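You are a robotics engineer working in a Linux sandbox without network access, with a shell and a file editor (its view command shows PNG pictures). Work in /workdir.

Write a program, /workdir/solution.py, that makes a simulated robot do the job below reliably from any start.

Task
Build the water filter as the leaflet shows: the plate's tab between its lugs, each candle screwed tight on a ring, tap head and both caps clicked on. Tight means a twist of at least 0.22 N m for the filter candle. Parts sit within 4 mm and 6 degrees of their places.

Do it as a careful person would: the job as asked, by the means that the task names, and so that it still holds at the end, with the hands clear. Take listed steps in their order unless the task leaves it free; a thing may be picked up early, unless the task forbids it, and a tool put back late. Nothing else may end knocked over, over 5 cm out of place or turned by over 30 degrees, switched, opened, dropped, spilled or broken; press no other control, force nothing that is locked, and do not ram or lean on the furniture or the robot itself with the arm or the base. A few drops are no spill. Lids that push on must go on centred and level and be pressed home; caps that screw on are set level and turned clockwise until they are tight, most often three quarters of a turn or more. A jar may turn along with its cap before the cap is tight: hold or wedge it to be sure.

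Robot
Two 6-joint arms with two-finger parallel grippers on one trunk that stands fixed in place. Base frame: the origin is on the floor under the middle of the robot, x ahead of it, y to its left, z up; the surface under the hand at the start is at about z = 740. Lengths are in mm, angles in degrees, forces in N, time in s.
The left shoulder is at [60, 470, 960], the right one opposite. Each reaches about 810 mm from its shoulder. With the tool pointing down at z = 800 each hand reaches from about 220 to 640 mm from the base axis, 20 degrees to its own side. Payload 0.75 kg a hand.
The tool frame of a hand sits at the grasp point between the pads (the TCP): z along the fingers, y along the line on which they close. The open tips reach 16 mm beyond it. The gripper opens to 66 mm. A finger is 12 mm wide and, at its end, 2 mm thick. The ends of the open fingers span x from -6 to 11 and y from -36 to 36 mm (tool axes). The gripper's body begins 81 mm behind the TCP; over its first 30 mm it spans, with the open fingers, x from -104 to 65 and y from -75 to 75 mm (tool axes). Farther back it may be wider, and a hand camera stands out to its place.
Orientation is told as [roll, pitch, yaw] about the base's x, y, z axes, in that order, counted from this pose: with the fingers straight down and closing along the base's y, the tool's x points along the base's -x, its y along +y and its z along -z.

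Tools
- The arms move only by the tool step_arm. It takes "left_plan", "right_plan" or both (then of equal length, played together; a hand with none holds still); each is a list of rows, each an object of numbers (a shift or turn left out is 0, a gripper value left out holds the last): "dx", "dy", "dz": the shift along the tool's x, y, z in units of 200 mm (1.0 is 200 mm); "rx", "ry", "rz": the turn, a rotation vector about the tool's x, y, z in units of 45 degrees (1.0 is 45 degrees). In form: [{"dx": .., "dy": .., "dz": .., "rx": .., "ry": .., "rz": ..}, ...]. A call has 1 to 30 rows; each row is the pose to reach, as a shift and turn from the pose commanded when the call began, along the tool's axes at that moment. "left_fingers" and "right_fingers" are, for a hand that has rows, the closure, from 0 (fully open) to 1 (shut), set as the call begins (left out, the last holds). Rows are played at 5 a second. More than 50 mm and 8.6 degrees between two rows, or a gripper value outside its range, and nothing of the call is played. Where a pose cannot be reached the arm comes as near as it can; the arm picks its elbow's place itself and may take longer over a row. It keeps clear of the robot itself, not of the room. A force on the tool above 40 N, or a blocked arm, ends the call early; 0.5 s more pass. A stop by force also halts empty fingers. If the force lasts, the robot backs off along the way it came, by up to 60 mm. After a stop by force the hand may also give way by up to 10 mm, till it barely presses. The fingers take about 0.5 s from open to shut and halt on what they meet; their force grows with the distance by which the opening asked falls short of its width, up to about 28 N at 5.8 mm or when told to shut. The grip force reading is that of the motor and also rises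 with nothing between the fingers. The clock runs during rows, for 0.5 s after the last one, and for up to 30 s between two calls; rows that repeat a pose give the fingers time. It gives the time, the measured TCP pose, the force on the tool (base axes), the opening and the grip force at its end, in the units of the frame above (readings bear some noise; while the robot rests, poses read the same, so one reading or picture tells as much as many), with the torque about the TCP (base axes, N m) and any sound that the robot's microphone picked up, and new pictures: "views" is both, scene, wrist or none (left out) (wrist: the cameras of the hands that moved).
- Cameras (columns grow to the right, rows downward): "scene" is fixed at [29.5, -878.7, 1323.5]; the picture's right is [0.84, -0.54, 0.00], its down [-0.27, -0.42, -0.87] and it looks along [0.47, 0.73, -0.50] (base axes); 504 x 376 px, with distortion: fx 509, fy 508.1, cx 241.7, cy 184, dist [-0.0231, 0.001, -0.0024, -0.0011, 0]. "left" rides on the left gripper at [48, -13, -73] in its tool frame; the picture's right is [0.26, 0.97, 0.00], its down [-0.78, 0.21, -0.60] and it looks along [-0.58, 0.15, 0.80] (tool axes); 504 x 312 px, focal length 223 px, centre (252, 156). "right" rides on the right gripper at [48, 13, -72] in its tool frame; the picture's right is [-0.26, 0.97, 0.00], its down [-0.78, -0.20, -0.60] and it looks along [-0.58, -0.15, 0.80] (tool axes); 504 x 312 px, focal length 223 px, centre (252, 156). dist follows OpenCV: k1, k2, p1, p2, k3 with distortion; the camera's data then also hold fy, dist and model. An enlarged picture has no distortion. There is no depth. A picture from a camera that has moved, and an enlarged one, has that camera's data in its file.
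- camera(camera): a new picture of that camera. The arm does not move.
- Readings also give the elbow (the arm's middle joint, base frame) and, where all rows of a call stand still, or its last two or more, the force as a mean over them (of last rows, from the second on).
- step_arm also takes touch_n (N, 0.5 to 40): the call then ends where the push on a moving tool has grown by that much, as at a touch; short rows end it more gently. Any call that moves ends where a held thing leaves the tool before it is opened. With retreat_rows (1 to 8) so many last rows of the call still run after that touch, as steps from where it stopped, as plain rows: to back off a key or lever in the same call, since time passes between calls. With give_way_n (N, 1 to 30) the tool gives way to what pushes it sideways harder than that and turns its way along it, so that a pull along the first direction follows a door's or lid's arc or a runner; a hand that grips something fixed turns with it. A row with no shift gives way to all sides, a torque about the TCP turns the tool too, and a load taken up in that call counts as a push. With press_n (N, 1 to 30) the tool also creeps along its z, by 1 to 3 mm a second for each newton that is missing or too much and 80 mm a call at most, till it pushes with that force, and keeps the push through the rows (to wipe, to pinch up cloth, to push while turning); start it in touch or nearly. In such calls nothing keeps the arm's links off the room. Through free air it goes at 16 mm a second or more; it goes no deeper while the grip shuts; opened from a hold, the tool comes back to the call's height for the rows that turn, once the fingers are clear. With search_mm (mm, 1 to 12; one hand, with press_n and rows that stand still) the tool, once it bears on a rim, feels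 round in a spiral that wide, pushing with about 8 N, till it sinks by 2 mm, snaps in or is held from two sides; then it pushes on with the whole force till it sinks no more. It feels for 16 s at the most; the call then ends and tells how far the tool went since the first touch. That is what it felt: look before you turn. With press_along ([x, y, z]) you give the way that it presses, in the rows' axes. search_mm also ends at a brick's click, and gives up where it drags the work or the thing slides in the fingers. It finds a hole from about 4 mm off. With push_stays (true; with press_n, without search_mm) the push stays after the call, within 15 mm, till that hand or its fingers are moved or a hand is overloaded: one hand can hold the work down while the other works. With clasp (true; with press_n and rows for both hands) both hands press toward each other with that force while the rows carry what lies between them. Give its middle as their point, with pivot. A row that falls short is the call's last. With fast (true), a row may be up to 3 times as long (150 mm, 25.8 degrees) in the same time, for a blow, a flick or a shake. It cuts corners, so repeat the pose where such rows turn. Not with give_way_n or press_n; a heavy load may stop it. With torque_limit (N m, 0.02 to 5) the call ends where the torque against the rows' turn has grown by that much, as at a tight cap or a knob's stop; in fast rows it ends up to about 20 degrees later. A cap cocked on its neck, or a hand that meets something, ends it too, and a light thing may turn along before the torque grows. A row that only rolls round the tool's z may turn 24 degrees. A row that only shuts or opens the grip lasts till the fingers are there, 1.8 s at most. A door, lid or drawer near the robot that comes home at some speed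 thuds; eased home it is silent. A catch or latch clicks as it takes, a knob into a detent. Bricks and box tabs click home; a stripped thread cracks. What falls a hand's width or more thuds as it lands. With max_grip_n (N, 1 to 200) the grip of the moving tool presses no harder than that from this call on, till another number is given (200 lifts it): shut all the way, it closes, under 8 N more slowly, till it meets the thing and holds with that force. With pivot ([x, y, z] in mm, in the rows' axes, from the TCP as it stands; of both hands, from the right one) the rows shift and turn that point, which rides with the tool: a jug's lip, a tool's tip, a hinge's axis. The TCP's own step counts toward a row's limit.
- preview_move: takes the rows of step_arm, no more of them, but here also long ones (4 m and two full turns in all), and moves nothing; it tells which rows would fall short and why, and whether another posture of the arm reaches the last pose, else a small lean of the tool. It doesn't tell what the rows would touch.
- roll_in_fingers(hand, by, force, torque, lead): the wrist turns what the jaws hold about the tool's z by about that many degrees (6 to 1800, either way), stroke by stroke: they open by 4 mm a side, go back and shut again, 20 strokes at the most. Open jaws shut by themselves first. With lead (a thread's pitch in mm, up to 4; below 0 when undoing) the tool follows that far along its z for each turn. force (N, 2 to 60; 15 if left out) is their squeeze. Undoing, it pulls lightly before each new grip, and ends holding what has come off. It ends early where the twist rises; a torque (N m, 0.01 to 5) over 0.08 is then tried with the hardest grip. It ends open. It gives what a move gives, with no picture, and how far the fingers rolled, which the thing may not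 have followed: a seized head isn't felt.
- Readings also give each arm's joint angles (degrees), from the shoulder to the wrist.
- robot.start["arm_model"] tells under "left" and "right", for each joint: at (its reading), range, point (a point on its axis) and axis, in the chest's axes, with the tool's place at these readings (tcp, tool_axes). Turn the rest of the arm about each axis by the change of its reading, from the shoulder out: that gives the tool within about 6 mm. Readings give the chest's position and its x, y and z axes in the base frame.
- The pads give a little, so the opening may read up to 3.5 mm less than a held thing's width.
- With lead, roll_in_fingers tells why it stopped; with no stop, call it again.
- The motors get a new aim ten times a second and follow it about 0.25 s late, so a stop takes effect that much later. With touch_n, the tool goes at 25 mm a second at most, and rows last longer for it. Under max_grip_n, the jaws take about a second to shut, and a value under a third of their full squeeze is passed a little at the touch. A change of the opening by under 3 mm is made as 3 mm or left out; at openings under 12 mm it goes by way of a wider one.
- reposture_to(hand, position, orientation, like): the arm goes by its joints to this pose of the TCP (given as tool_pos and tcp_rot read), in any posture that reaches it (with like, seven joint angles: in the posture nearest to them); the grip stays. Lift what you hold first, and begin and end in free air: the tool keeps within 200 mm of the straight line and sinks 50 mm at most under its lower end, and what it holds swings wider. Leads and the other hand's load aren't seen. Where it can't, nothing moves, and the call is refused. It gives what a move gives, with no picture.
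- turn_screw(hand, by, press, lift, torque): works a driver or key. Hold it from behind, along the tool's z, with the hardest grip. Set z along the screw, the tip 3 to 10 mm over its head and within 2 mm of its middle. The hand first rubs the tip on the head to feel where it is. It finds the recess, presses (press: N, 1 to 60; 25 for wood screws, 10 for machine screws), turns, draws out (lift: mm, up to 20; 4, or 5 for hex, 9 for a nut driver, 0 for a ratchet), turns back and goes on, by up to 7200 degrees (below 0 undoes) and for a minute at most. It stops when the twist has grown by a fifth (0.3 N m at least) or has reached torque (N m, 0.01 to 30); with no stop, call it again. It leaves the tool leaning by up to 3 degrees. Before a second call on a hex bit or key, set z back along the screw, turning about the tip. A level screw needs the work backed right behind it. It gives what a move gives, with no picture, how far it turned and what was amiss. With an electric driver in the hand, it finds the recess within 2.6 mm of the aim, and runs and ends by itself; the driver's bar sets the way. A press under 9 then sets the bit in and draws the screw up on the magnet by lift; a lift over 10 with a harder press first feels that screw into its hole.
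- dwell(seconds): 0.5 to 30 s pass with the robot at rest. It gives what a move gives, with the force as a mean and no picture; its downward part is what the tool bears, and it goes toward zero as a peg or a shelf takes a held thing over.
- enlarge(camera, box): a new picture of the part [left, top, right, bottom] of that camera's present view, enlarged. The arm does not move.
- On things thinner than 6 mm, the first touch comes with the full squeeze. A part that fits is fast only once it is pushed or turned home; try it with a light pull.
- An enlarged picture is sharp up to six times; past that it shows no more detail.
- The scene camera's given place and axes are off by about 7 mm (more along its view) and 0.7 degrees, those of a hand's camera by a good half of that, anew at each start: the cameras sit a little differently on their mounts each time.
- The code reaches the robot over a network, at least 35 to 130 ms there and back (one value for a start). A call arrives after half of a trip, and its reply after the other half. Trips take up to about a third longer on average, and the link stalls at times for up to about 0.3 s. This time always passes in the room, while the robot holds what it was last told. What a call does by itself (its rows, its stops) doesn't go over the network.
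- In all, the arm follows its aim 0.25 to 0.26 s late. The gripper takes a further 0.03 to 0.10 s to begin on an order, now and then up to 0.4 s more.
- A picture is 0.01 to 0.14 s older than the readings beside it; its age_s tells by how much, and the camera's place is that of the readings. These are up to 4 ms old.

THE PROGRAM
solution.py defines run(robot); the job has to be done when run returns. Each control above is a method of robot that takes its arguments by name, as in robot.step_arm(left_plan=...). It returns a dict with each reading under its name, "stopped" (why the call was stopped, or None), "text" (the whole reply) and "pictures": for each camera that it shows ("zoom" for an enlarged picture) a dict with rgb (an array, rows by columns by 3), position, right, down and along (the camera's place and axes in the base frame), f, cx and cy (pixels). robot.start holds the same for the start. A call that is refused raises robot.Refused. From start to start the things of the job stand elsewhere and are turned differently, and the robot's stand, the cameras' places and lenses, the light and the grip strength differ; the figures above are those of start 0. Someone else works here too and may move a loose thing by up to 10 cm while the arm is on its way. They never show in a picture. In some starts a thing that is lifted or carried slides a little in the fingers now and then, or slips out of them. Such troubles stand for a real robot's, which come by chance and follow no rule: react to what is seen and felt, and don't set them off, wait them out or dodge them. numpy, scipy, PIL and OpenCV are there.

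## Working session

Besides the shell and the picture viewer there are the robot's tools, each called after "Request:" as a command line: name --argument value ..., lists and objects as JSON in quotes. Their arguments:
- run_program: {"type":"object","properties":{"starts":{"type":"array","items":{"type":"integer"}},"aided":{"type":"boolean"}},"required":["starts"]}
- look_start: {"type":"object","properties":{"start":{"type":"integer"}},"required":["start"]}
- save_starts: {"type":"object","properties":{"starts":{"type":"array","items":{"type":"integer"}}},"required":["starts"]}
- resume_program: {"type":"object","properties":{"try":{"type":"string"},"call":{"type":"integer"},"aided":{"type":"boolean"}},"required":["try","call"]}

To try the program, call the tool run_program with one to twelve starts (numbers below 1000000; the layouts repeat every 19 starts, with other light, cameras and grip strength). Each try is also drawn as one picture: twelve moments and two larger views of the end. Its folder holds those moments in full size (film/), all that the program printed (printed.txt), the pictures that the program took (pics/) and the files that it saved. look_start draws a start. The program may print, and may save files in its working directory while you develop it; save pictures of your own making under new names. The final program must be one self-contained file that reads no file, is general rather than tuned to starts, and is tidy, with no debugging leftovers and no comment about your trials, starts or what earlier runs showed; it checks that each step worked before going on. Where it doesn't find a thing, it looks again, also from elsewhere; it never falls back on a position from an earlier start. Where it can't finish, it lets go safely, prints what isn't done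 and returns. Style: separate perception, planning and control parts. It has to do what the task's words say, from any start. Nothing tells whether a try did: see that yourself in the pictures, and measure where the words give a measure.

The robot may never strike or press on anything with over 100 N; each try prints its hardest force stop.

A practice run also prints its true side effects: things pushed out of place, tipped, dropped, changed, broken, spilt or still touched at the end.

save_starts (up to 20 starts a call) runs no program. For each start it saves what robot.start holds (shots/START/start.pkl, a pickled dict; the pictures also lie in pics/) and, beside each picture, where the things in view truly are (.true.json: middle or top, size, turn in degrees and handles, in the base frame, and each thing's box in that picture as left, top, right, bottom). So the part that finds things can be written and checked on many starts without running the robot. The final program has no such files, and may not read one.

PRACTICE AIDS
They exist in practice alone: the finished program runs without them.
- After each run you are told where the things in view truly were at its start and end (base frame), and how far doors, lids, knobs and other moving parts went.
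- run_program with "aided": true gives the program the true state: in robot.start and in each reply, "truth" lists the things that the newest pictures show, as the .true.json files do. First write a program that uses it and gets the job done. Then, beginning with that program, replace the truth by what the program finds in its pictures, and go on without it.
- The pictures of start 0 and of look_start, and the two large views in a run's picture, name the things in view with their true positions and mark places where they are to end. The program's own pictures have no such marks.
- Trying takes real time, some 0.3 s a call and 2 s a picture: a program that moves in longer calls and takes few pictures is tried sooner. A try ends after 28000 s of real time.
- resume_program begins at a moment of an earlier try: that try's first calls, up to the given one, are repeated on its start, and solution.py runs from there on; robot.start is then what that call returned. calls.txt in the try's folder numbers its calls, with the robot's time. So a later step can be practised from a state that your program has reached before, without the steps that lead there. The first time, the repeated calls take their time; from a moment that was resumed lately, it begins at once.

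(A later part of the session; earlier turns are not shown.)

```bash
cd /workdir/src2; cat plan.py haul.py watch.py
```

```text
from room import *

# =============================================================================
# Planning: grasps, seats and places to set things down
# =============================================================================

FINGERTIP, PAD_MIDDLE = 16.4, 3.0


class Grasp:
    """A tool pose in a part's frame. Grasps of one family differ only by a turn about the part's axis."""

    def __init__(self, family, T, width):
        self.family, self.pose, self.width = family, T, width
        self.tilt = angle_between(axis_of(T), -UP)
        self.opening = min(max(width + 18.0, 36.0), FULL_OPENING)


def tool_at(point, depth, azimuth, tilt, across=PAD_MIDDLE):
    """The tool pose that has a point between its pads, at some depth behind the fingertips."""
    R = tool_axes(azimuth, tilt)
    return pose(point - R @ [across, 0.0, FINGERTIP - depth], R)


def top_grasps(lowest, depth, width, most=55, across=PAD_MIDDLE):
    """Grasps across a round part from above, with the fingertips down to the given height on it."""
    tilts = [tilt for tilt in range(-55, 56, 5) if abs(tilt) <= most and (tilt % 10 == 0 or abs(tilt) > 30)]
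    heights = {tilt: lowest + depth * bearing(tilt)[0] + 5.0 * abs(bearing(tilt)[1]) for tilt in tilts}
    return [Grasp(("top", lowest, tilt), tool_at(UP * heights[tilt], depth, azimuth, tilt, across), width)
            for tilt in tilts for azimuth in range(0, 360, 15)]


def body_grasps(height, depth, width):
    """Grasps across a round part at a slant, to turn it over."""
    return [Grasp(("body", side * tilt), tool_at(UP * height, depth, azimuth, side * tilt), width)
            for tilt in (20, 35, 45, 55, 70, 90, 110, 135, 150) for side in (-1, 1) for azimuth in range(0, 360, 15)]


def wall_grasps(radius, top, depth, skip=0):
    """Grasps on the wall of an open vessel, leaning along the rim."""
    return [Grasp(("wall", side, tilt),
                  tool_at(bearing(angle) * radius + UP * (top - depth / 2 * bearing(tilt)[0]), depth / 2, angle + side, tilt), 3.4)
            for tilt in (-30, -15, 0, 15, 25, 35, 45, 52) for side in (-90, 90) for angle in range(skip, 361 - max(skip, 1), 10)]


GRASPS = {
    "tank": wall_grasps(79.8, 185.0, 44.0, skip=40),
    "barrel": wall_grasps(80.0, 135.0, 26.0),
    "plate": top_grasps(27.0, 16.0, 13.4),
    "lid": top_grasps(15.0, 7.0, 55.6),
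    "ring": top_grasps(-1.5, 3.8, 34.0, most=40) + top_grasps(0.3, 2.0, 34.0, most=30),
    "candle": top_grasps(62.0, 18.0, 47.8, most=0, across=0.0) + body_grasps(62.0, 16.0, 47.8),
    "strainer": top_grasps(35.5, 3.5, 47.0) + body_grasps(26.0, 12.0, 56.4),
    "dust cap": top_grasps(2.5, 5.0, 56.0) + body_grasps(8.0, 5.0, 56.0),
    "tap head": top_grasps(13.5, 5.0, 29.4) + body_grasps(18.0, 6.0, 29.4),
    "vent cap": top_grasps(2.5, 6.0, 22.0) + body_grasps(8.0, 6.0, 22.0),
}


def reach_cost(room, arm, part, T, grasp, rise=40.0, elbow=None):
    """How awkward it is to hold the part at pose T with this grasp, and to come and go; None if it can't be done."""
    tool = T @ grasp.pose
    tilt = angle_between(axis_of(tool), -UP)
    if tilt > 57.0 or abs(tool[2, 1]) > 0.45:
        return None
    postures = [posture(arm, X) for X in (tool, shifted(tool, UP * rise), shifted(tool, -50.0 * axis_of(tool)))]
    least = (58.0 if part.kind == "tank" else 38.0) if elbow is None else elbow
    if any(q is None or q[2] < least for q in postures) or np.ptp(postures, axis=0).max() > 60.0:
        return None
    obstacles, fingers = room.obstacles([part]), 2 * len(FINGER_BALLS)
    points, radii = arm_balls(arm, postures[0], grasp.opening)
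    above = points[:, 2] - radii - room.ground(points)
    if above[:fingers].min() < -1.2:
        return None
    points[:fingers, 2] += 6.0
    gap = min(above[fingers:].min() - 3.0, gap_to(obstacles, points, radii, 18.0))
    if gap > 2.5:
        gap = min(gap, gap_to([(part.shape, T)], points[fingers:], radii[fingers:], 18.0),
                  gap_to(obstacles, *arm_balls(arm, postures[2], grasp.opening), 18.0))
    if gap <= 2.5:
        return None
    _, _, bent, twist, bend, roll = postures[0]
    bent = min(q[2] for q in postures)
    return (18.0 - gap + 0.12 * tilt + 12.0 * abs(tool[2, 1]) + 0.25 * max(0.0, 70.0 - bent) + 0.6 * max(0.0, 48.0 - bent)
            + 0.03 * abs(twist) + 0.3 * max(0.0, 30.0 - bend) + 0.015 * abs(roll) + 0.1 * max(0.0, abs(roll) - 130.0))


def ways_to_take(room, arm, part, T, grasps=None, **limits):
    """The grasps that work on the part at pose T, with their costs, best first."""
    costs = [(reach_cost(room, arm, part, T, grasp, **limits), grasp) for grasp in grasps or GRASPS[part.kind]]
    return sorted([way for way in costs if way[0] is not None], key=lambda way: way[0])


class Goal:
    """Where a part is to go: a pose, or any turn of it about its own axis."""

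    def __init__(self, T, any_turn, rise=40.0, most_tilt=180.0):
        self.pose, self.any_turn, self.rise, self.most_tilt = T, any_turn, rise, most_tilt
        self.known = {}

    def way(self, room, arm, part, grasp):
        """The cost and the tool pose of the best way to get there with this grasp, or None."""
        key = arm.side, grasp.family if self.any_turn else grasp
            poses = [self.pose @ pose(R=rot_z(a)) for a in (range(0, 360, 15) if self.any_turn else [0])]
            ways = [(reach_cost(room, arm, part, T, grasp, self.rise), T @ grasp.pose)
                    for T in poses if grasp.tilt <= self.most_tilt]
            self.known[key] = min([way for way in ways if way[0] is not None], key=lambda way: way[0], default=None)


def way_as_held(room, arm, goal):
    """The way to a goal for a part as it lies in the hand; the fingers may come to rest a little before the part does."""
    grasp = Grasp(None, inverse(arm.in_hand), arm.grasp.width)
    for height in (0.0, 3.0, 6.0):
        way = Goal(shifted(goal.pose, UP * height), goal.any_turn, goal.rise, goal.most_tilt + 6.0).way(room, arm, arm.held, grasp)
        if way is not None:
            return way
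    return None


class Transfer:
    """One arm takes a part with a grasp and brings it to a goal, where the tool has the given pose."""

    def __init__(self, cost, arm, grasp, goal, tool):
        self.cost, self.arm, self.grasp, self.goal, self.tool = cost, arm, grasp, goal, tool

    @property
    def result(self):
        return self.tool @ inverse(self.grasp.pose)


def best_transfer(room, arm, part, ways, goal):
    best = None
    for cost, grasp in ways:
        if best is not None and cost >= best.cost:
            break
        way = goal.way(room, arm, part, grasp)
        if way is not None and (best is None or cost + way[0] < best.cost):
            best = Transfer(cost + way[0], arm, grasp, goal, way[1])
    return best


def free_spots(room, part):
    """Level places on the board and on the table beside it where the part fits, each with its gap to other things."""
    radius = part.shape.rings[:, 2].max()
    x, y = np.meshgrid(np.arange(-150.0, 151.0, 10.0), np.arange(-640.0, 401.0, 10.0))
    x, y = x.ravel(), y.ravel()
    foot = min(radius, 25.0) + 8.0
    to_edges = np.sort(BOARD_HALF - np.abs(np.c_[x, y]))
    on_board = (to_edges[:, 0] > foot) & (to_edges[:, 1] > radius)
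    beside = (y < -BOARD_HALF[1] - radius - 15.0) & (x > -BOARD_HALF[0] + foot)
    spots = apply(room.board, np.c_[x, y, np.where(on_board, 0.0, TABLE_TOP - BOARD_TOP)][on_board | beside])
    gaps = np.full(len(spots), 60.0)
    for shape, T in room.things([part]):
        outline = cv2.convexHull(apply(T, shape.hull)[:, :2].astype(np.float32))
        near = np.nonzero(np.linalg.norm(spots[:, :2] - T[:2, 3], axis=1) < 2 * shape.size + radius + 60.0)[0]
        gaps[near] = np.minimum(gaps[near], [-cv2.pointPolygonTest(outline, tuple(spots[k, :2]), True) - radius for k in near])
    return spots[gaps > 7.0], gaps[gaps > 7.0]


def spread_out(spots, costs, apart, count):
    """The cheapest spots that lie some way apart."""
    chosen = []
    for k in np.argsort(costs):
        if len(chosen) < count and all(norm(spots[k] - spots[j]) >= apart for j in chosen):
            chosen.append(k)
    return chosen


def span(arm, points):
    return np.linalg.norm((points - arm.linkage.shoulder)[..., :2], axis=-1)


def fits_at(room, part, T, gap=6.0):
    skin = apply(T, part.shape.skin)
    return gap_to(room.obstacles([part]), skin, np.zeros(len(skin))) > gap


def seat_goal(room, seat):
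    return Goal(room.seat_pose(seat), seat.kind not in KEYED, seat.rise, 7.0 if seat.screws else 46.0)


def grasp_in_seat(room, arm, part, seat):
    """The best grasp with which to press or screw a part that has entered its seat."""
    most_tilt = seat_goal(room, seat).most_tilt
    ways = ways_to_take(room, arm, part, part.pose, [grasp for grasp in GRASPS[part.kind] if grasp.tilt <= most_tilt])
    if not ways:
        raise Setback(f"the {part.kind} cannot be taken where it sits")
    return ways[0][1]


def resting_goals(room, arm, builder, part, lean, count):
    """Goals on the board for a part at this lean, where the arm can leave it and the builder can take it."""
    spots, gaps = free_spots(room, part)
    costs = np.maximum(span(builder, spots), 470.0) + 1.5 * np.maximum(span(arm, spots) - 580.0, 0.0) - 1.5 * gaps
    costs += 0.1 * np.linalg.norm(spots - part.centre, axis=1) + 300.0 * (spots[:, 2] < BOARD_TOP)
    for k in spread_out(spots, costs, 35.0, count):
        for yaw in range(0, 360, 30) if lean or part.kind in KEYED else [0]:
            T = rest_pose(part.shape, spots[k], lean, yaw)
            if fits_at(room, part, T):
                yield Goal(T, part.kind not in KEYED)


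def next_transfer(room, arms, builder, part, goal):
    """The transfer that brings a part to its goal, or else to a rest from which the way there is shorter; or None."""
    ways = {arm: ways_to_take(room, arm, part, part.pose) for arm in arms if span(arm, part.centre) < 900.0}
    direct = best_transfer(room, builder, part, ways.get(builder, []), goal)
    if direct is not None and direct.cost < 30.0:
        return direct
    best = (np.inf, None) if direct is None else (direct.cost - 12.0, direct)
    for lean in sorted((0.0, *OTHER_RESTS.get(part.kind, ()))):
        if best[1] is not None and lean or lean > part.lean + 15.0:
            break
        for arm in [arm for arm in ways if ways[arm]]:
            for rest in resting_goals(room, arm, builder, part, lean, 2 if lean else 5):
                first = best_transfer(room, arm, part, ways[arm], rest)
                if first is not None and first.cost < best[0]:
                    onward = onward_cost(room, builder, part, rest.pose, goal)
                    best = min(best, (first.cost + onward, first), key=lambda option: option[0])
    return best[1]


def onward_cost(room, builder, part, T, goal):
    """The cost of the builder's next transfer from pose T, or a high one that grows with what is left to do."""
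    lean = angle_between(axis_of(T), UP)
    ways = ways_to_take(room, builder, part, T)
    if lean < 1.0:
        onward = best_transfer(room, builder, part, ways, goal)
        if onward is not None:
            return onward.cost
    costs = [cost for cost, grasp in ways if grasp.tilt < 56.0]
    return 100.0 + lean + min(costs, default=50.0 + span(builder, place_of(T)) / 5.0)
from plan import *

# =============================================================================
# Planning: moving the tank, which is more than a shoulder can raise at a long reach
# =============================================================================

SHOULDER_LIMIT = 11.0
LEAST_ELBOW = 37.0


class Haul:
    """Ways for one arm to move the tank upright with one grasp.

    A state holds the waist, shoulder and elbow angles and the tank's turn relative to the waist.
    """

    def __init__(self, room, arm, tank, grasp):
        self.room, self.arm, self.tank, self.grasp = room, arm, tank, grasp
        self.in_hand = inverse(grasp.pose)

    def state(self, T):
        q = posture(self.arm, T @ self.grasp.pose)
        return None if q is None else np.r_[q[:3], wrap(yaw_of(T) - self.arm.linkage.mirror * q[0])]

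    def joints(self, state):
        linkage = self.arm.linkage
        R = rot_z(state[3] + linkage.mirror * state[0]) @ self.grasp.pose[:3, :3]
        return posture(self.arm, pose(linkage.chain(np.r_[state[:3], 0, 0, 0])[1] + R[:, 2] * linkage.hand, R))

    def burden(self, q):
        """The torque (N m) that the arm and the tank put on the shoulder."""
        elbow, wrist, tool = self.arm.linkage.chain(q)
        points = np.array([elbow, wrist, place_of(tool), place_of(tool @ self.in_hand)]) - self.arm.linkage.shoulder
        return points @ bearing(heading(points[1])) @ [7.4, 7.6, 3.3, 8.4] / 1000.0

    def leg(self, a, b, gap):
        """The joint path of a straight line between two states, or None if it is blocked or too heavy."""
        count = int(np.abs((b - a) / [2.5, 3.0, 4.0, 7.0]).max()) + 1
        path = [self.joints(state) for state in np.linspace(a, b, count + 1)[1:]]
        if any(q is None or q[2] < LEAST_ELBOW for q in path) or np.abs(np.diff(path, axis=0)).max(initial=0) > 30.0:
            return None
        if b[1] < a[1] and max(map(self.burden, path)) > SHOULDER_LIMIT:
            return None
        for q in path[::-1]:
            if free_gap(self.room, self.arm, q, 4.0, (self.tank, self.in_hand)) < gap:
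                return None
        return path

    def ways_up(self, T):
        """Legs that lift the tank off pose T with the elbow, swing it round the wrist and raise the shoulder."""
        start = self.state(T)
        swings = sorted(((lift, swing, waist) for lift in (9, 13, 18, 24) for swing in range(-120, 121, 15) for waist in (0, -7, 7)),
                        key=lambda s: 2 * abs(s[0] - 13) + abs(s[1]) + 2 * abs(s[2]))
        lifts = {}
        for lift, swing, waist in swings if start is not None else ():
            a = start - [0, 0, lift, 0]
            b = a + [waist, 0, 0, swing]
            q = self.joints(b)
            if q is not None and self.burden(q) < SHOULDER_LIMIT:
                if lift not in lifts:
                    lifts[lift] = self.leg(start, a, 3.0)
                swung = lifts[lift] and self.leg(a, b, 24.0)
                c = b - [0, 7, 0, 0]
                raised = swung and self.leg(b, c, 24.0)
                if raised:
                    yield [lifts[lift], swung, raised], c

    def way_down(self, c, T):
        """Legs from a raised state to just above pose T."""
        end = self.state(shifted(T, UP * 40.0))
        if end is None:
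            return None
        end[3] = c[3] + wrap(end[3] - c[3])
        rises = [([0, -first, 0, 0], [0, -last, 0, 0]) for first, last in ((0, 0), (7, 7), (12, 14), (18, 20), (18, 30), (25, 38))]
        detours = np.random.default_rng(0).uniform([[0, -35, -10, -60], [0, -45, -10, -60]], [0, 0, 35, 60], (60, 2, 4))
        for first, last in [*rises, *detours]:
            a, b = c + first, end + last
            across = self.joints(a) is not None and self.joints(b) is not None and self.leg(a, b, 30.0)
            legs = across and [self.leg(c, a, 24.0), across, self.leg(b, end - [0, 4, 0, 0], 16.0), self.leg(end - [0, 4, 0, 0], end, 12.0)]
            if legs and all(legs):
                return legs
        return None


def drag_target(room, arm, tank):
    """The pose nearest to the arm's shoulder to which the tank can slide in a straight line."""
    others, best = room.obstacles([tank]), tank.pose
    for way in range(0, 360, 8):
        for length in np.arange(10.0, 130.0, 10.0):
            T = shifted(tank.pose, bearing(way) * length)
            skin = apply(T, tank.shape.skin)
            if span(arm, place_of(T)) > span(arm, place_of(tank.pose)) or span(arm, place_of(T)) < 500.0 \
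                    or (room.ground(place_of(T), -60.0) != room.ground(place_of(tank.pose))) \
                    or gap_to(others, skin, np.zeros(len(skin))) < 14.0:
                break
            best = min(best, T, key=lambda X: span(arm, place_of(X)))
    return best


def plan_haul(room, arm, tank, goals):
    """The arm, the tank, a grasp, a pose to drag it to, the legs through the air and the goal they end at; or None."""
    dragged = drag_target(room, arm, tank)
    ways = []
    for cost, grasp in ways_to_take(room, arm, tank, tank.pose, rise=0.0, elbow=42.0):
        there = reach_cost(room, arm, tank, dragged, grasp, 50.0, LEAST_ELBOW)
        if there is not None:
            haul = Haul(room, arm, tank, grasp)
            ways.append((cost + there + 25.0 * max(0.0, haul.burden(posture(arm, dragged @ grasp.pose)) - SHOULDER_LIMIT), haul))
    for _, haul in sorted(ways, key=lambda way: way[0])[:30]:
        ends = [(reach_cost(room, arm, tank, T, haul.grasp, 50.0, 50.0), cost, T) for cost, T in goals]
        ends = sorted([end for end in ends if end[0] is not None], key=lambda end: end[0] + end[1])
        for (up, raised), _ in zip(haul.ways_up(dragged) if ends else (), range(3)):
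            for _, _, T in ends[:4]:
                down = haul.way_down(raised, T)
                if down:
                    return arm, tank, haul.grasp, dragged, up + down, T
    return None


def building_sites(room, arm, tank):
    """Poses for the tank on the table beside the board, within easy reach of the arm, each with a cost."""
    spots, gaps = free_spots(room, tank)
    costs = np.abs(span(arm, spots) - 390.0) / 6.0 - gaps / 8.0 + 200.0 * (spots[:, 2] > TABLE_TOP)
    costs += np.maximum(0.0, room.on_board(spots)[:, 1] + 600.0) / 8.0
    sites = []
    for k in spread_out(spots, costs, 40.0, 2):
        for yaw in range(0, 360, 15):
            T = pose(spots[k], rot_z(yaw))
            socket = apply(T, SOCKET)
            over_table = room.on_board(socket)[0] > -BOARD_HALF[0] - 20.0
            if over_table and fits_at(room, tank, T, 20.0) and room.ground(apply(T, tank.shape.hull), 15.0).max() == TABLE_TOP:
                sites.append((costs[k] + abs(span(arm, socket) - 380.0) / 15.0, T))
    return sites


def halfway_sites(room, arm, tank):
    """Poses for the tank on the board that are nearer to the arm's shoulder, each with a cost."""
    spots, gaps = free_spots(room, tank)
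    inside = room.ground(spots, -40.0) > TABLE_TOP
    costs = span(arm, spots) / 4.0 - np.minimum(gaps, 25.0) + 1000.0 * (~inside | (span(arm, spots) < span(arm, tank.centre) - 260.0))
    poses = [(costs[k], pose(spots[k], rot_z(yaw))) for k in spread_out(spots, costs, 15.0, 3) for yaw in range(0, 360, 15)]
    return [(cost, T) for cost, T in poses if cost < 1000.0 and fits_at(room, tank, T, 10.0)]


def is_building_site(room, arm, tank):
    spans = span(arm, apply(tank.pose, [np.zeros(3), SOCKET]))
    return room.ground(place_of(tank.pose)) == TABLE_TOP and 300.0 < spans[0] < 470.0 and 260.0 < spans[1] < 520.0


def next_haul(room, builder, helper, tank):
    """A plan to bring the tank to a building site, or else one that brings it nearer to the builder."""
    plan = plan_haul(room, builder, tank, building_sites(room, builder, tank))
    for arm in (helper, builder):
        plan = plan or plan_haul(room, arm, tank, halfway_sites(room, builder, tank))
    if plan is None:
        raise Setback("there is no way to move the tank")
    return plan
from haul import *
from find import *

# =============================================================================
# Perception: measuring the parts with the hands' cameras
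# =============================================================================

GOOD_FIT = 0.36
UNCALIBRATED = vec(30.0, 30.0, 30.0, 5.0, 5.0, 8.0)
IN_HAND_SPREAD = vec(3.0, 0.8, 3.0, 2.0, 5.0, 2.5)


class Watcher:
    """Keeps the room's poses and the arms' calibration true to the pictures."""

    def __init__(self, room, arms):
        self.room, self.calibration = room, Calibration(arms)

    def _prepared(self, view, arm, part):
        """The view, told what may hide the part; through a clear part the lines of other things show, too."""
        view.blockers = self.room.things([part, arm.held])
        if arm.held not in (None, part):
            view.blockers.append((arm.held.shape, view.pose @ inverse(arm.mount) @ arm.in_hand))
        for shape, T in view.blockers if part.shape.clear else ():
            view.hide_edges(shape, T, 2.0)
        return view

    def view_of(self, arm, part, T, margin):
        return self._prepared(arm.photograph(apply(T, part.shape.hull), margin), arm, part)

    def share_seen(self, arm, part, tool):
        """The share of a part's edges that the camera would show at this tool pose."""
        edges = Edges(part.shape, part.pose, self._prepared(arm.placed(arm.lens, tool), arm, part))
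        return len(edges.points) / max(edges.total, 1)

    def _is_other(self, arm, part, fit):
        """Whether a fit has found another part of the same kind."""
        twins = [other for other in self.room.of_kind(part.kind) if other not in (part, arm.held) and not other.lost]
        return any(norm(other.centre - apply(fit.pose, part.shape.centre)) < 20.0 for other in twins)

    def sight_tank(self, arm, guesses, slack):
        """The fit of the tank and of its turn in the view of an arm that may not be calibrated yet, or None."""
        tank = self.room.the("tank")
        view = self.view_of(arm, tank, guesses[0], slack + 10.0)
        fit = best_fit(tank.shape, guesses, view, slack, UNCALIBRATED)
        if len(guesses) > 1:
            fit = best_fit(tank.shape, turns_of(fit.pose, 12.0), view, 4.0, UNCALIBRATED)
        return fit if fit.score > GOOD_FIT + 0.06 else None

    def identify(self, arm, part, guesses):
        """Tells whether the part has about one of these poses, and if so takes that for its pose."""
        view = self.view_of(arm, part, guesses[0], 30.0)
        lying = [T for T in guesses if 60.0 < angle_between(axis_of(T), UP) < 120.0]
        guesses = guesses + [turned(T, rot_z(180.0), apply(T, part.shape.centre)) for T in lying]
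        if part.kind in KEYED:
            guesses = turns_of(guesses[0], 120.0)
        fits = [best_fit(part.shape, [T], view, 16.0, vec(15, 15, 5, 6, 6, 8), reach=4.0) for T in guesses]
        if part.kind == "plate":
            fit = max(fits, key=lambda fit: tab_score(fit.pose, view))
            fit.score *= tab_score(fit.pose, view) > CHANCE
        else:
            fit = max(fits, key=lambda fit: fit.gain * (1.2 if angle_between(axis_of(fit.pose), UP) < 10.0 else 1.0))
        if fit.score < GOOD_FIT + 0.04 or fit.share < 0.3 or self._is_other(arm, part, fit):
            return False
        part.expect(fit.pose, LOOSE)
        self.calibration.add(arm, part.stay, fit)
        return True

    def measure(self, arm, part, slack=8.0, steady=3.0):
        """Looks for a part within some slack of its pose. Where it has moved more than steady, a new stay begins."""
        view = self.view_of(arm, part, part.pose, slack + 4.0)
        spread = np.r_[slack, slack, part.stay.spread[2:5] + [0.8, 0.4, 0.4], 5.0]
        fit = best_fit(part.shape, [part.pose], view, slack, spread, reach=part.stay.spread[3] / 3.0)
        if fit.score < GOOD_FIT or self._is_other(arm, part, fit):
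            return False
        if part.kind == "plate":
            here, *elsewhere = [tab_score(T, view) for T in turns_of(fit.pose, 120.0)]
            if max(elsewhere) > max(GOOD_FIT, 2.0 * here):
                return False
        if norm(apply(fit.pose, part.shape.centre) - part.centre) > steady:
            part.renew(fit.pose)
        self.calibration.add(arm, part.stay, fit)
        return True

    def missing_neighbours(self, arm, point):
        """The tall parts near a point that the camera should show where they are believed to be, but does not."""
        picture, missing = arm.photograph(), []
        for part in self.room.parts:
            if part is not arm.held and not part.lost and not part.seat and part.shape.size > 50.0 \
                    and norm((part.centre - point)[:2]) < 200.0 + part.shape.size:
                view = self._prepared(arm.placed(picture, arm.tool), arm, part)
                edges = Edges(part.shape, part.pose, view)
                if len(edges.points) > 0.6 * edges.total and \
                        best_fit(part.shape, [part.pose], view, 10.0, STANDING).score < GOOD_FIT - 0.06:
                    missing.append(part)
        return missing

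    def measure_in_hand(self, arm):
        """Finds how the held part lies between the fingers."""
        part = arm.held
        view = self.view_of(arm, part, arm.tool @ arm.in_hand, 10.0)
        tool = arm.tool
        T = tool @ arm.in_hand
        stiffness = stiffness_along(tool, IN_HAND_SPREAD)
        pads = apply(tool, [PAD_MIDDLE, 0.0, 6.0])
        fit = best_fit(part.shape, [T], view, 4.0, stiffness, apply(inverse(T), pads))
        if fit.share < 0.2:
            return False
        if fit.score < GOOD_FIT + 0.08:
            slips = [shifted(turned(T, rot(tool[:3, 1] * angle), pads), -UP * sink)
                     for angle in (0, -10, 10, -22, 22, -36, 36) for sink in (0.0, 7.0)]
            other = best_fit(part.shape, slips, view, 12.0, stiffness, apply(inverse(T), pads))
            fit = other if other.score > fit.score + 0.08 and other.share > 0.2 else fit
        if fit.score > GOOD_FIT - 0.06:
            arm.in_hand = inverse(tool) @ fit.pose
        return fit.score > GOOD_FIT - 0.06
```

```bash
cd /workdir/src2; cat move.py job.py devlog.py ../ed.py ../lg.sh ../t_seed.py
```

```text
from watch import *

# =============================================================================
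# Control: moving about and looking
# =============================================================================

# Sides, tilts and rolls of the looks at the tank that bring out an arm's errors.
CALIBRATION_LOOKS = [(0, 10, 0), (-30, 20, 70), (30, 30, -70), (20, 10, 130), (-20, 10, -130)]
TWO_SIDES = [(-20.0, 10.0, 50.0), (20.0, 10.0, -50.0)]
TABLE_MIDDLE, TABLE_HALF = vec(500.0, 0.0, BOARD_TOP), (260.0, 620.0)


class Scout:
    """The two arms as they move about and look. Only one moves at a time, while the other is parked."""

    def __init__(self, robot):
        self.left, self.right = Arm(robot, "left"), Arm(robot, "right")
        self.arms, self.room = (self.right, self.left), Room()
        self.watcher, self.parked = Watcher(self.room, self.arms), set()

    def _go(self, arm, q):
        if q is None:
            raise Setback(f"a pose is beyond the {arm.side} arm's reach")
        arm.fix_aim()
        arm.follow(route(self.room, arm, q), learn=arm.held is None)

    def park(self, arm):
        if arm not in self.parked:
            self._go(arm, posture(arm, pose([310.0, arm.linkage.shoulder[1] * 0.9, 1110.0], tool_axes(0.0))))
            self.parked.add(arm)

    def travel(self, arm, q):
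        self.park(self.left if arm is self.right else self.right)
        self.parked.discard(arm)
        self._go(arm, q)

    def look(self, arm, point, distance, wish=(0.0, 10.0, 0.0)):
        if arm.held is None:
            arm.open()
        self.travel(arm, find_look(self.room, arm, point, distance, wish))

    def arm_for(self, point):
        """The arm that is best placed to look at a point."""
        return min(self.arms, key=lambda arm: span(arm, point) + 60.0 * (arm in self.parked) + 300.0 * (arm.held is not None))

    # ----- calibrating

    def spot_tank(self, arm):
        """Finds the tank and its turn with an arm that is not calibrated yet."""
        tank = self.room.the("tank")
        for x, y in ((450.0, 0.0), (560.0, -150.0), (560.0, 150.0)):
            self.look(arm, vec(x, y, 800.0), 480.0, (0.0, 20.0, 0.0))
            sweep = Sweep([arm.photograph()], self.room.ground)
            for _, T in sweep.candidates(tank.shape, turns_of(pose(), 90.0), TABLE_MIDDLE, (240.0, 360.0), 2):
                near_side = unit((arm.linkage.shoulder - place_of(T)) * [1.0, 1.0, 0.0]) * 50.0
                self.look(arm, apply(T, tank.shape.centre) + near_side, 380.0)
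                fit = self.watcher.sight_tank(arm, turns_of(T, 90.0), 50.0)
                if fit is not None:
                    return tank.expect(slid(pose(UP * BOARD_TOP), fit.pose), STANDING)
        raise Setback("the tank is not to be seen")

    def calibrate(self, arm):
        """Looks at the tank from several sides, and at last from the first again to be sure that it kept still."""
        tank, calibration = self.room.the("tank"), self.watcher.calibration
        arm.feel_empty_grip()
        arm.open()
        if not tank.stay.sightings:
            self.spot_tank(arm)
        postures = [find_look(self.room, arm, apply(tank.pose, [30.0, 0.0, 120.0]), 330.0, wish) for wish in CALIBRATION_LOOKS]
        for k, q in enumerate(postures + postures[:1]):
            self.travel(arm, q)
            fit = self.watcher.sight_tank(arm, [tank.pose], 45.0 if k < 2 else 25.0)
            if fit is None or k > 2 and norm(apply(fit.pose, tank.shape.centre) - tank.centre) > (4.0 if k > 4 else 15.0):
                calibration.forget(arm)
                tank.renew()
                raise Setback("the tank has moved")
            calibration.add(arm, tank.stay, fit)

    # ----- searching

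    def sweep(self, points, distance=350.0):
        """Looks down on each of some points."""
        views = []
        for arm in sorted(self.arms, key=lambda arm: arm in self.parked):
            for point in [point for point in points if (point[1] > 0.0) == (arm is self.left)]:
                try:
                    self.look(arm, point, distance, (0.0, 0.0, 0.0))
                    views.append(arm.photograph())
                except Setback:
                    self.back_off(arm)
        return views

    def identify(self, part, guesses):
        """Looks at a part from two sides where a search has proposed it; tells whether it is there."""
        centre = apply(guesses[0], part.shape.centre)
        arm, distance = self.arm_for(centre), max(260.0, 2.4 * part.shape.size)
        seen = 0
        for wish in TWO_SIDES + [(0.0, 0.0, 0.0)]:
            if seen < 2:
                self.look(arm, centre, distance, wish)
                seen += self.watcher.measure(arm, part, 8.0, 10.0) if seen else self.watcher.identify(arm, part, guesses)
        if seen == 2:
            part.lost = False
            self.take_rest(part)
        return seen == 2

    def study(self, arm, part):
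        """Measures a part from three sides."""
        part.renew()
        for wish in ((0.0, 0.0, 0.0), (20.0, 10.0, 80.0), (-20.0, 10.0, -80.0)):
            self.look(arm, part.centre, 2.0 * part.shape.size, wish)
            if not self.watcher.measure(arm, part, 20.0, 8.0):
                part.lost = True
                raise Setback(f"the {part.kind} is not where it was")

    def take_rest(self, part):
        """Trusts the level of the board or the table more than the pictures for a part that stands on it."""
        foot = place_of(part.pose)
        levels = self.room.ground(foot) + vec(0.0, HOLDERS[part.kind][1] if part.kind in HOLDERS else 0.0)
        level = levels[np.abs(levels - foot[2]).argmin()]
        if part.lean < 3.0 and abs(foot[2] - level) < 3.5:
            part.rests_like(pose(UP * level), STANDING)
            self.watcher.calibration.solve()

    def search_stack(self, views, middle, half):
        """Looks for the tank with all that has been fitted to it, as one thing."""
        room, tank = self.room, self.room.the("tank")
        whole = Part("tank", tank.pose, joined([(part.shape, inverse(tank.pose) @ part.pose) for part in room.stack()]))
        for guesses in Sweep(views, room.ground).proposals("tank", whole.shape, middle, half, 2, False):
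            if self.identify(whole, guesses) and whole.lean < 8.0:
                room.move_stack(tank.pose, whole.pose, [tank])
                tank.expect(whole.stay.expected, whole.stay.spread)
                tank.stay.pose = whole.pose
                for part in room.stack():
                    part.lost = False
                return

    def search(self, views, middle, half, thorough):
        """Looks for the lost parts within a rectangle of the table, first in some views and then from close by."""
        room = self.room
        if room.the("tank").lost:
            self.search_stack(views, middle, half)
        sweep = Sweep(views, room.ground)
        for shape, T in room.things():
            sweep.explain(shape, T)
        for kind in dict.fromkeys(INVENTORY[1:]):
            lost = [part for part in room.of_kind(kind) if part.lost and not part.seat]
            for guesses in sweep.proposals(kind, SHAPES[kind], middle, half, len(lost) + 2, thorough) if lost else ():
                if self.identify(lost[0], guesses):
                    sweep.explain(lost[0].shape, lost.pop(0).pose)
                if not lost:
                    break

    def table_points(self, ys):
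        rows = (330.0, 470.0, 610.0)
        return [vec(x, y, BOARD_TOP) for k, y in enumerate(ys) for x in (rows if k % 2 else rows[::-1])]

    def survey(self):
        """Finds the board and the parts on it."""
        room = self.room
        views = self.sweep(self.table_points((110.0, 280.0, 450.0, -450.0, -280.0, -110.0)))
        room.board = Sweep(views, room.ground).board(place_of(room.the("tank").pose))
        self.search(views, place_of(room.board), BOARD_HALF + [40.0, 110.0], False)
        self.find_lost()
        room.holders = [(HOLDERS[part.kind][0], part.stay) for part in room.parts if part.kind in HOLDERS]

    def find_lost(self):
        """Looks round the place where a lost part was last, and failing that all over the table."""
        for part in self.room.parts:
            if part.lost and not part.seat and part.centre[:2].any():
                middle = vec(*part.centre[:2], BOARD_TOP)
                self.search(self.sweep(middle + circle(90.0, count=4)), middle, (170.0, 170.0), True)
        if any(part.lost for part in self.room.parts):
            views = self.sweep(self.table_points((90.0, 260.0, 430.0, 580.0, -760.0, -600.0, -430.0, -260.0, -90.0)), 320.0)
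            self.search(views, TABLE_MIDDLE - [0.0, 100.0, 0.0], (260.0, 760.0), True)
        for part in self.room.parts:
            if part.lost:
                raise Setback(f"the {part.kind} is not to be found")

    def back_off(self, arm):
        """Draws the hand back from whatever it is close to: along the fingers if it is empty, else upwards."""
        if free_gap(self.room, arm, arm.joints) < 15.0 or not arm.aim_known:
            away = -axis_of(arm.tool) if arm.held is None else UP
            with contextlib.suppress(Setback):
                arm.glide(shifted(arm.tool, away * 35.0), step=10.0)
from work import *

# =============================================================================
# The job
# =============================================================================

ATTEMPTS = 8


def misfit(room, part, seat):
    """How far a part is beside and above its seat, and by how much it leans or is turned."""
    T = inverse(room.seat_pose(seat)) @ part.pose
    turn = norm(rot_log(T[:3, :3])) if seat.kind in KEYED else angle_between(axis_of(T), UP)
    return norm(T[:2, 3]), float(T[2, 3]), turn


def has_entered(room, part, seat):
    beside, above, turn = misfit(room, part, seat)
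    return beside < 4.0 and abs(above) < seat.catch + 3.5 and turn < 6.0


def sits_well(room, part, seat, fast):
    """Whether a part is as near to its seat as it should be; one that has been felt to go fast may read less well."""
    beside, above, turn = misfit(room, part, seat)
    if fast:
        return beside < 4.0 and abs(above) < 4.0 and turn < 8.0
    return beside < 3.3 and abs(above) < 2.0 and turn < (4.0 if seat.kind in KEYED or part.shape.size < 60.0 else 1.5)


class Job(Worker):
    """The leaflet's steps, each of which is checked and tried again if need be."""

    def steps(self):
        return ([(f"calibrating the {arm.side} arm", functools.partial(self.calibrate, arm)) for arm in self.arms]
                + [("finding the parts", self.survey), ("placing the tank", self.place_tank)]
                + [(f"fitting the {seat.kind}", functools.partial(self.install, seat)) for seat in LEAFLET])

    def place_tank(self):
        """Brings the tank to where the right arm can reach all over it with the fingers pointing down."""
        room, tank = self.room, self.room.the("tank")
        for _ in range(4):
            self.review(tank)
            if is_building_site(room, self.right, tank):
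                return self.study(self.right, tank)
            self.haul(*next_haul(room, self.right, self.left, tank))
        raise Setback("the tank is not within reach yet")

    def fetch(self, seat):
        """Gets a part for a seat into the right hand, by way of rests on the board if need be."""
        room = self.room
        for _ in range(5):
            parts = sorted((part for part in room.of_kind(seat.kind) if not part.seat),
                           key=lambda part: span(self.right, part.centre) + 3.0 * min(part.lean, 20.0) ** 2)
            goal, transfer = seat_goal(room, seat), None
            for part in parts:
                self.review(part)
                transfer = next_transfer(room, self.arms, self.right, part, goal)
                if transfer is not None:
                    break
            if transfer is None:
                raise Setback(f"no arm can take the {seat.kind} where it is")
            self.pick(transfer.arm, part, transfer.grasp)
            if transfer.goal is goal:
                return part
            self.set_down(transfer.arm, transfer.goal)
        raise Setback(f"the {seat.kind} is not within reach yet")

    def install(self, seat):
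        """Puts a part into its seat, or goes on with one that has entered it, and makes it fast."""
        room, arm = self.room, self.right
        part = next((part for part in room.of_kind(seat.kind) if not part.seat and has_entered(room, part, seat)), None)
        entered = part is not None and seat.catch > 0.0
        if entered:
            self.take_hold(arm, part, grasp_in_seat(room, arm, part, seat))
            home = shifted(arm.tool, -UP * max(misfit(room, part, seat)[1] - 1.5, 0.0))
        else:
            part = self.fetch(seat)
            home = self.insert(arm, seat)
        axis = axis_of(room.seat_pose(seat))
        try:
            if seat.screws:
                self.screw(arm, home, axis, 0.0 if entered else THREAD)
            elif entered:
                self.press(arm, axis)
            fast = seat.screws or seat.clicks and arm.clicked
        finally:
            if arm.held is not None:
                self.let_go(arm, slid(room.seat_pose(seat), arm.tool @ arm.in_hand), LOOSE)
        if not self.inspect(arm, part) and not fast:
            part.lost = True
            raise Setback(f"the {seat.kind} does not show in its place")
        if not sits_well(room, part, seat, fast) or seat.clicks and not fast and misfit(room, part, seat)[1] > 0.7:
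            raise Setback(f"the {seat.kind} does not sit right")
        part.seat = seat
        part.rests_like(room.seat_pose(seat), SEATED)
        self.watcher.calibration.solve()

    def free_hands(self):
        """Gets both hands empty and clear of things."""
        for arm in self.arms:
            if arm.held is not None:
                with contextlib.suppress(Setback):
                    self.check_grip(arm)
            if arm not in self.parked:
                self.back_off(arm)
            if arm.held is not None:
                self.put_away(arm)

    def persist(self, name, step):
        """Tries a step till it works; tells whether it did."""
        for attempt in range(ATTEMPTS):
            try:
                if attempt:
                    self.free_hands()
                    if self.room.board is not None:
                        self.find_lost()
                step()
                return True
            except (Setback, self.right.robot.Refused) as setback:
                print(f"While {name}: {setback}.")
        return False

    def withdraw(self):
        """Leaves whatever the hands hold on a support, and parks them."""
        for arm in self.arms:
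            for action in (lambda arm: self.free_hands(), lambda arm: arm.held and self.let_down(arm), self.park):
                with contextlib.suppress(Setback, arm.robot.Refused):
                    action(arm)


def run(robot):
    job = Job(robot)
    steps = job.steps()
    while steps and job.persist(*steps[0]):
        steps.pop(0)
    job.withdraw()
    print("Not done: " + ", ".join(name for name, _ in steps) + "." if steps else "The filter is built.")
"""Development only: logging patches and the checkpoint runner."""
from job import *
from dev import *
import watch, work, harness, glob, contextlib, traceback, os
N=[0]; PICS=[True]
KIND={id(v):k for k,v in SHAPES.items()}
_best=watch.best_fit
def logged(shape,guesses,view,slack,spread,pivot=None,reach=0.0):
    t=time.process_time(); f=_best(shape,guesses,view,slack,spread,pivot,reach); N[0]+=1; kind=KIND.get(id(shape),'whole')
    if PICS[0]: cv2.imwrite(f'm{N[0]:03d}{kind[:4].strip()}.jpg',draw(view,[(shape,f.pose)]))
    print(f'  m{N[0]} {"hand " if pivot is not None else ""}{kind} {f.score:.2f}/{f.share:.2f} d',difference(f.pose,guesses[0]),'%.1fs'%(time.process_time()-t))
    return f
watch.best_fit=logged
_glide=Arm.glide
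def glide(self,T,step=25.,**o):
    h=self.tool[2,3]; _glide(self,T,step,**o); d=difference(self.tool,T)
    if abs(T[2,3]-h)<9 and ('push' in o or self.force[2]>9): print('    g z %.1f miss'%self.tool[2,3],d,'F',self.force,('push %.0f'%norm(o['push'])) if 'push' in o else '')
Arm.glide=glide
_roll=Arm.roll
def roll(self,a,*r,**o):
    r=_roll(self,a,*r,**o); print('     roll %.0f -> %.1f M %.2f z %.1f'%(a,self.joints[5],self.moment[2],self.tool[2,3]),self.force,r or ''); return r
Arm.roll=roll
def trace(cls,name,fmt=None,after=None):
    old=getattr(cls,name)
    def new(*a,**k):
        t=time.process_time()
        if fmt: print(' >',name,fmt(*a,**k))
        r=old(*a,**k)
        if after: print(' <',name,after(r,*a,**k),'%.0fs'%(time.process_time()-t))
        return r
    setattr(cls,name,new)
import job as J
trace(Job,'identify',None,lambda r,s,p,g:(p.kind,r,len(g),show(g[0]),show(p.pose)))
trace(Job,'review',lambda s,p:(p.kind,show(p.pose)))
trace(Job,'take_hold',lambda s,a,p,g:(a.side,p.kind,g.family,show(p.pose),'call',a.robot.n),lambda r,s,a,p,g:('open',a.opening))
trace(Job,'set_down',lambda s,a,g:(a.side,show(g.pose)))
trace(Job,'lower',None,lambda r,*a,**k:'%.1f'%r)
trace(Job,'press',None,lambda r,s,a,x:(r,a.sounds))
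trace(Arm,'feel_empty_grip',None,lambda r,a:a.empty_opening)
import find
trace(watch,'tab_score',None,lambda r,*a:'%.2f'%r)
trace(Job,'put_away',lambda s,a:a.side); trace(Job,'let_down',lambda s,a:a.side)
trace(J,'next_transfer',None,lambda r,room,arms,b,p,g:r and (r.arm.side,'%.1f'%r.cost,r.grasp.family,r.goal is g))
trace(J,'next_haul',None,lambda r,*a:(r[0].side,r[2].family,show(r[3]),show(r[5])))
trace(J,'sits_well',None,lambda r,room,p,seat,fast:('SEATED',p.kind,r,fast,show(inverse(room.seat_pose(seat))@p.pose)))
def compare(job,truth):
    for t in truth:
        k=NAMES.get(t['name'])
        if k is None: continue
        if k=='board':
            if job.room.board is not None: print('   board',show(job.room.board),show(true_pose(t)))
            continue
        c=np.array(t['centre']); mid=lambda p:apply(p.pose,p.shape.hull)
        p=min(job.room.of_kind(k),key=lambda p:norm(p.centre-c)); box=(mid(p).min(0)+mid(p).max(0))/2
        d=(place_of(p.pose)-place_of(true_pose(t))) if t['tilt']<1 else box-c
        print('   %-9s'%k,'LOST' if p.lost else '',d,'lean %.1f true %.1f'%(p.lean,t['tilt']),'yaw err %.1f'%wrap(yaw_of(p.pose)-t['yaw']+90) if k in KEYED else '')
def runner(robot,resume=None,last=99):
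    robot=harness.Counting(robot); first=0
    with open('log.txt','w',buffering=1) as f, contextlib.redirect_stdout(f):
        try:
            if resume:
                start=os.getcwd().split('_')[-1]
                ck=glob.glob('/workdir/runs/%s_%s/ck%02d_*.pkl'%(resume[0],start,resume[1]))[0]; job=harness.load(ck,robot); first=resume[1]; robot.n=int(ck[:-4].split('_')[-1])
            else: job=Job(robot)
            steps=job.steps()
            for k in range(first,len(steps)+1):
                harness.dump(job,f'ck{k:02d}_{robot.n}.pkl'); print('== step',k,steps[k][0] if k<len(steps) else '','call',robot.n,'t',time.process_time()//1)
                if k==3 and 'truth' in robot.start and not resume: compare(job,robot.start['truth'])
                if k>=last: break
                if k==len(steps) or not job.persist(*steps[k]): job.withdraw(); print('END',k); break
        except Exception: traceback.print_exc(file=f)
    print(''.join(l for l in open('log.txt') if l.startswith(('While','END')) or 'Error' in l)[:600])
def sub(f,a,b):
    f='/workdir/src2/'+f; s=open(f).read(); assert s.count(a)==1,(f,a,s.count(a)); open(f,'w').write(s.replace(a,b))
def stub(resume=None,last=99):
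    open('/workdir/solution.py','w').write(f"import sys; sys.path[:0]=['/workdir/src2','/workdir']\nimport devlog\ndef run(robot): devlog.runner(robot,{resume!r},{last})\n")
#!/bin/bash
# lg.sh RUN from to [full]
awk "/== step $2 /,/== step $3 /" /workdir/runs/$1/log.txt | if [ -z "$4" ]; then grep -v '^  m[0-9]\|^     roll\|^    g z\|tab_score'; else cat; fi | sed "s/['\"]//g" | cut -c1-${W:-140}
import sys; sys.path[:0]=['/workdir/src2','/workdir']
from job import *
from dev import *
import glob
class Fake:
    Refused=Exception
    def __init__(s,n): s.start=pickle.load(open(f'/workdir/shots/{n}/start.pkl','rb'))
def truth(n):
    out=[]
    for f in sorted(glob.glob(f'/workdir/shots/{n}/pics/*.true.json')):
        d=json.load(open(f)); d=d if isinstance(d,list) else d.get('things',d.get('truth'))
        for t in d:
            if t['name'] in NAMES and not any(o['name']==t['name'] and o['centre']==t['centre'] for o in out): out.append(t)
    return out
def seeded(n):
    job=Job(Fake(n)); room=job.room
    for t in truth(n):
        k=NAMES[t['name']]
        if k=='board': room.board=true_pose(t); continue
        p=[p for p in room.of_kind(k) if p.lost][0]; p.lost=False
        T=true_pose(t)
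        if t['tilt']>40: T=rest_pose(p.shape,vec(*t['centre'][:2],t['foot_top_z'][0]),OTHER_RESTS[k][0],t['yaw'])
        p.expect(T,STANDING)
    room.holders=[(HOLDERS[p.kind][0],p.stay) for p in room.parts if p.kind in HOLDERS and not p.lost]
    return job
if __name__=='__main__':
  for n in map(int,sys.argv[1:]):
    job=seeded(n); room=job.room; tank=room.the('tank'); s=f'{n} lost {[p.kind for p in room.parts if p.lost]} span {span(job.right,tank.centre):.0f}'
    for _ in range(3):
        t=time.time()
        try: arm,_,g,dr,legs,goal=next_haul(room,job.right,job.left,tank)
        except Setback as e: s+=f' NONE {time.time()-t:.0f}s'; break
        s+=f' | {arm.side} {g.family} drag {norm(place_of(dr)-place_of(tank.pose)):.0f} to {room.on_board(place_of(goal))[:2]} {time.time()-t:.0f}s'
        tank.expect(goal,STANDING)
        if is_building_site(room,job.right,tank): s+=' OK'; break
    print(s,flush=True)
```

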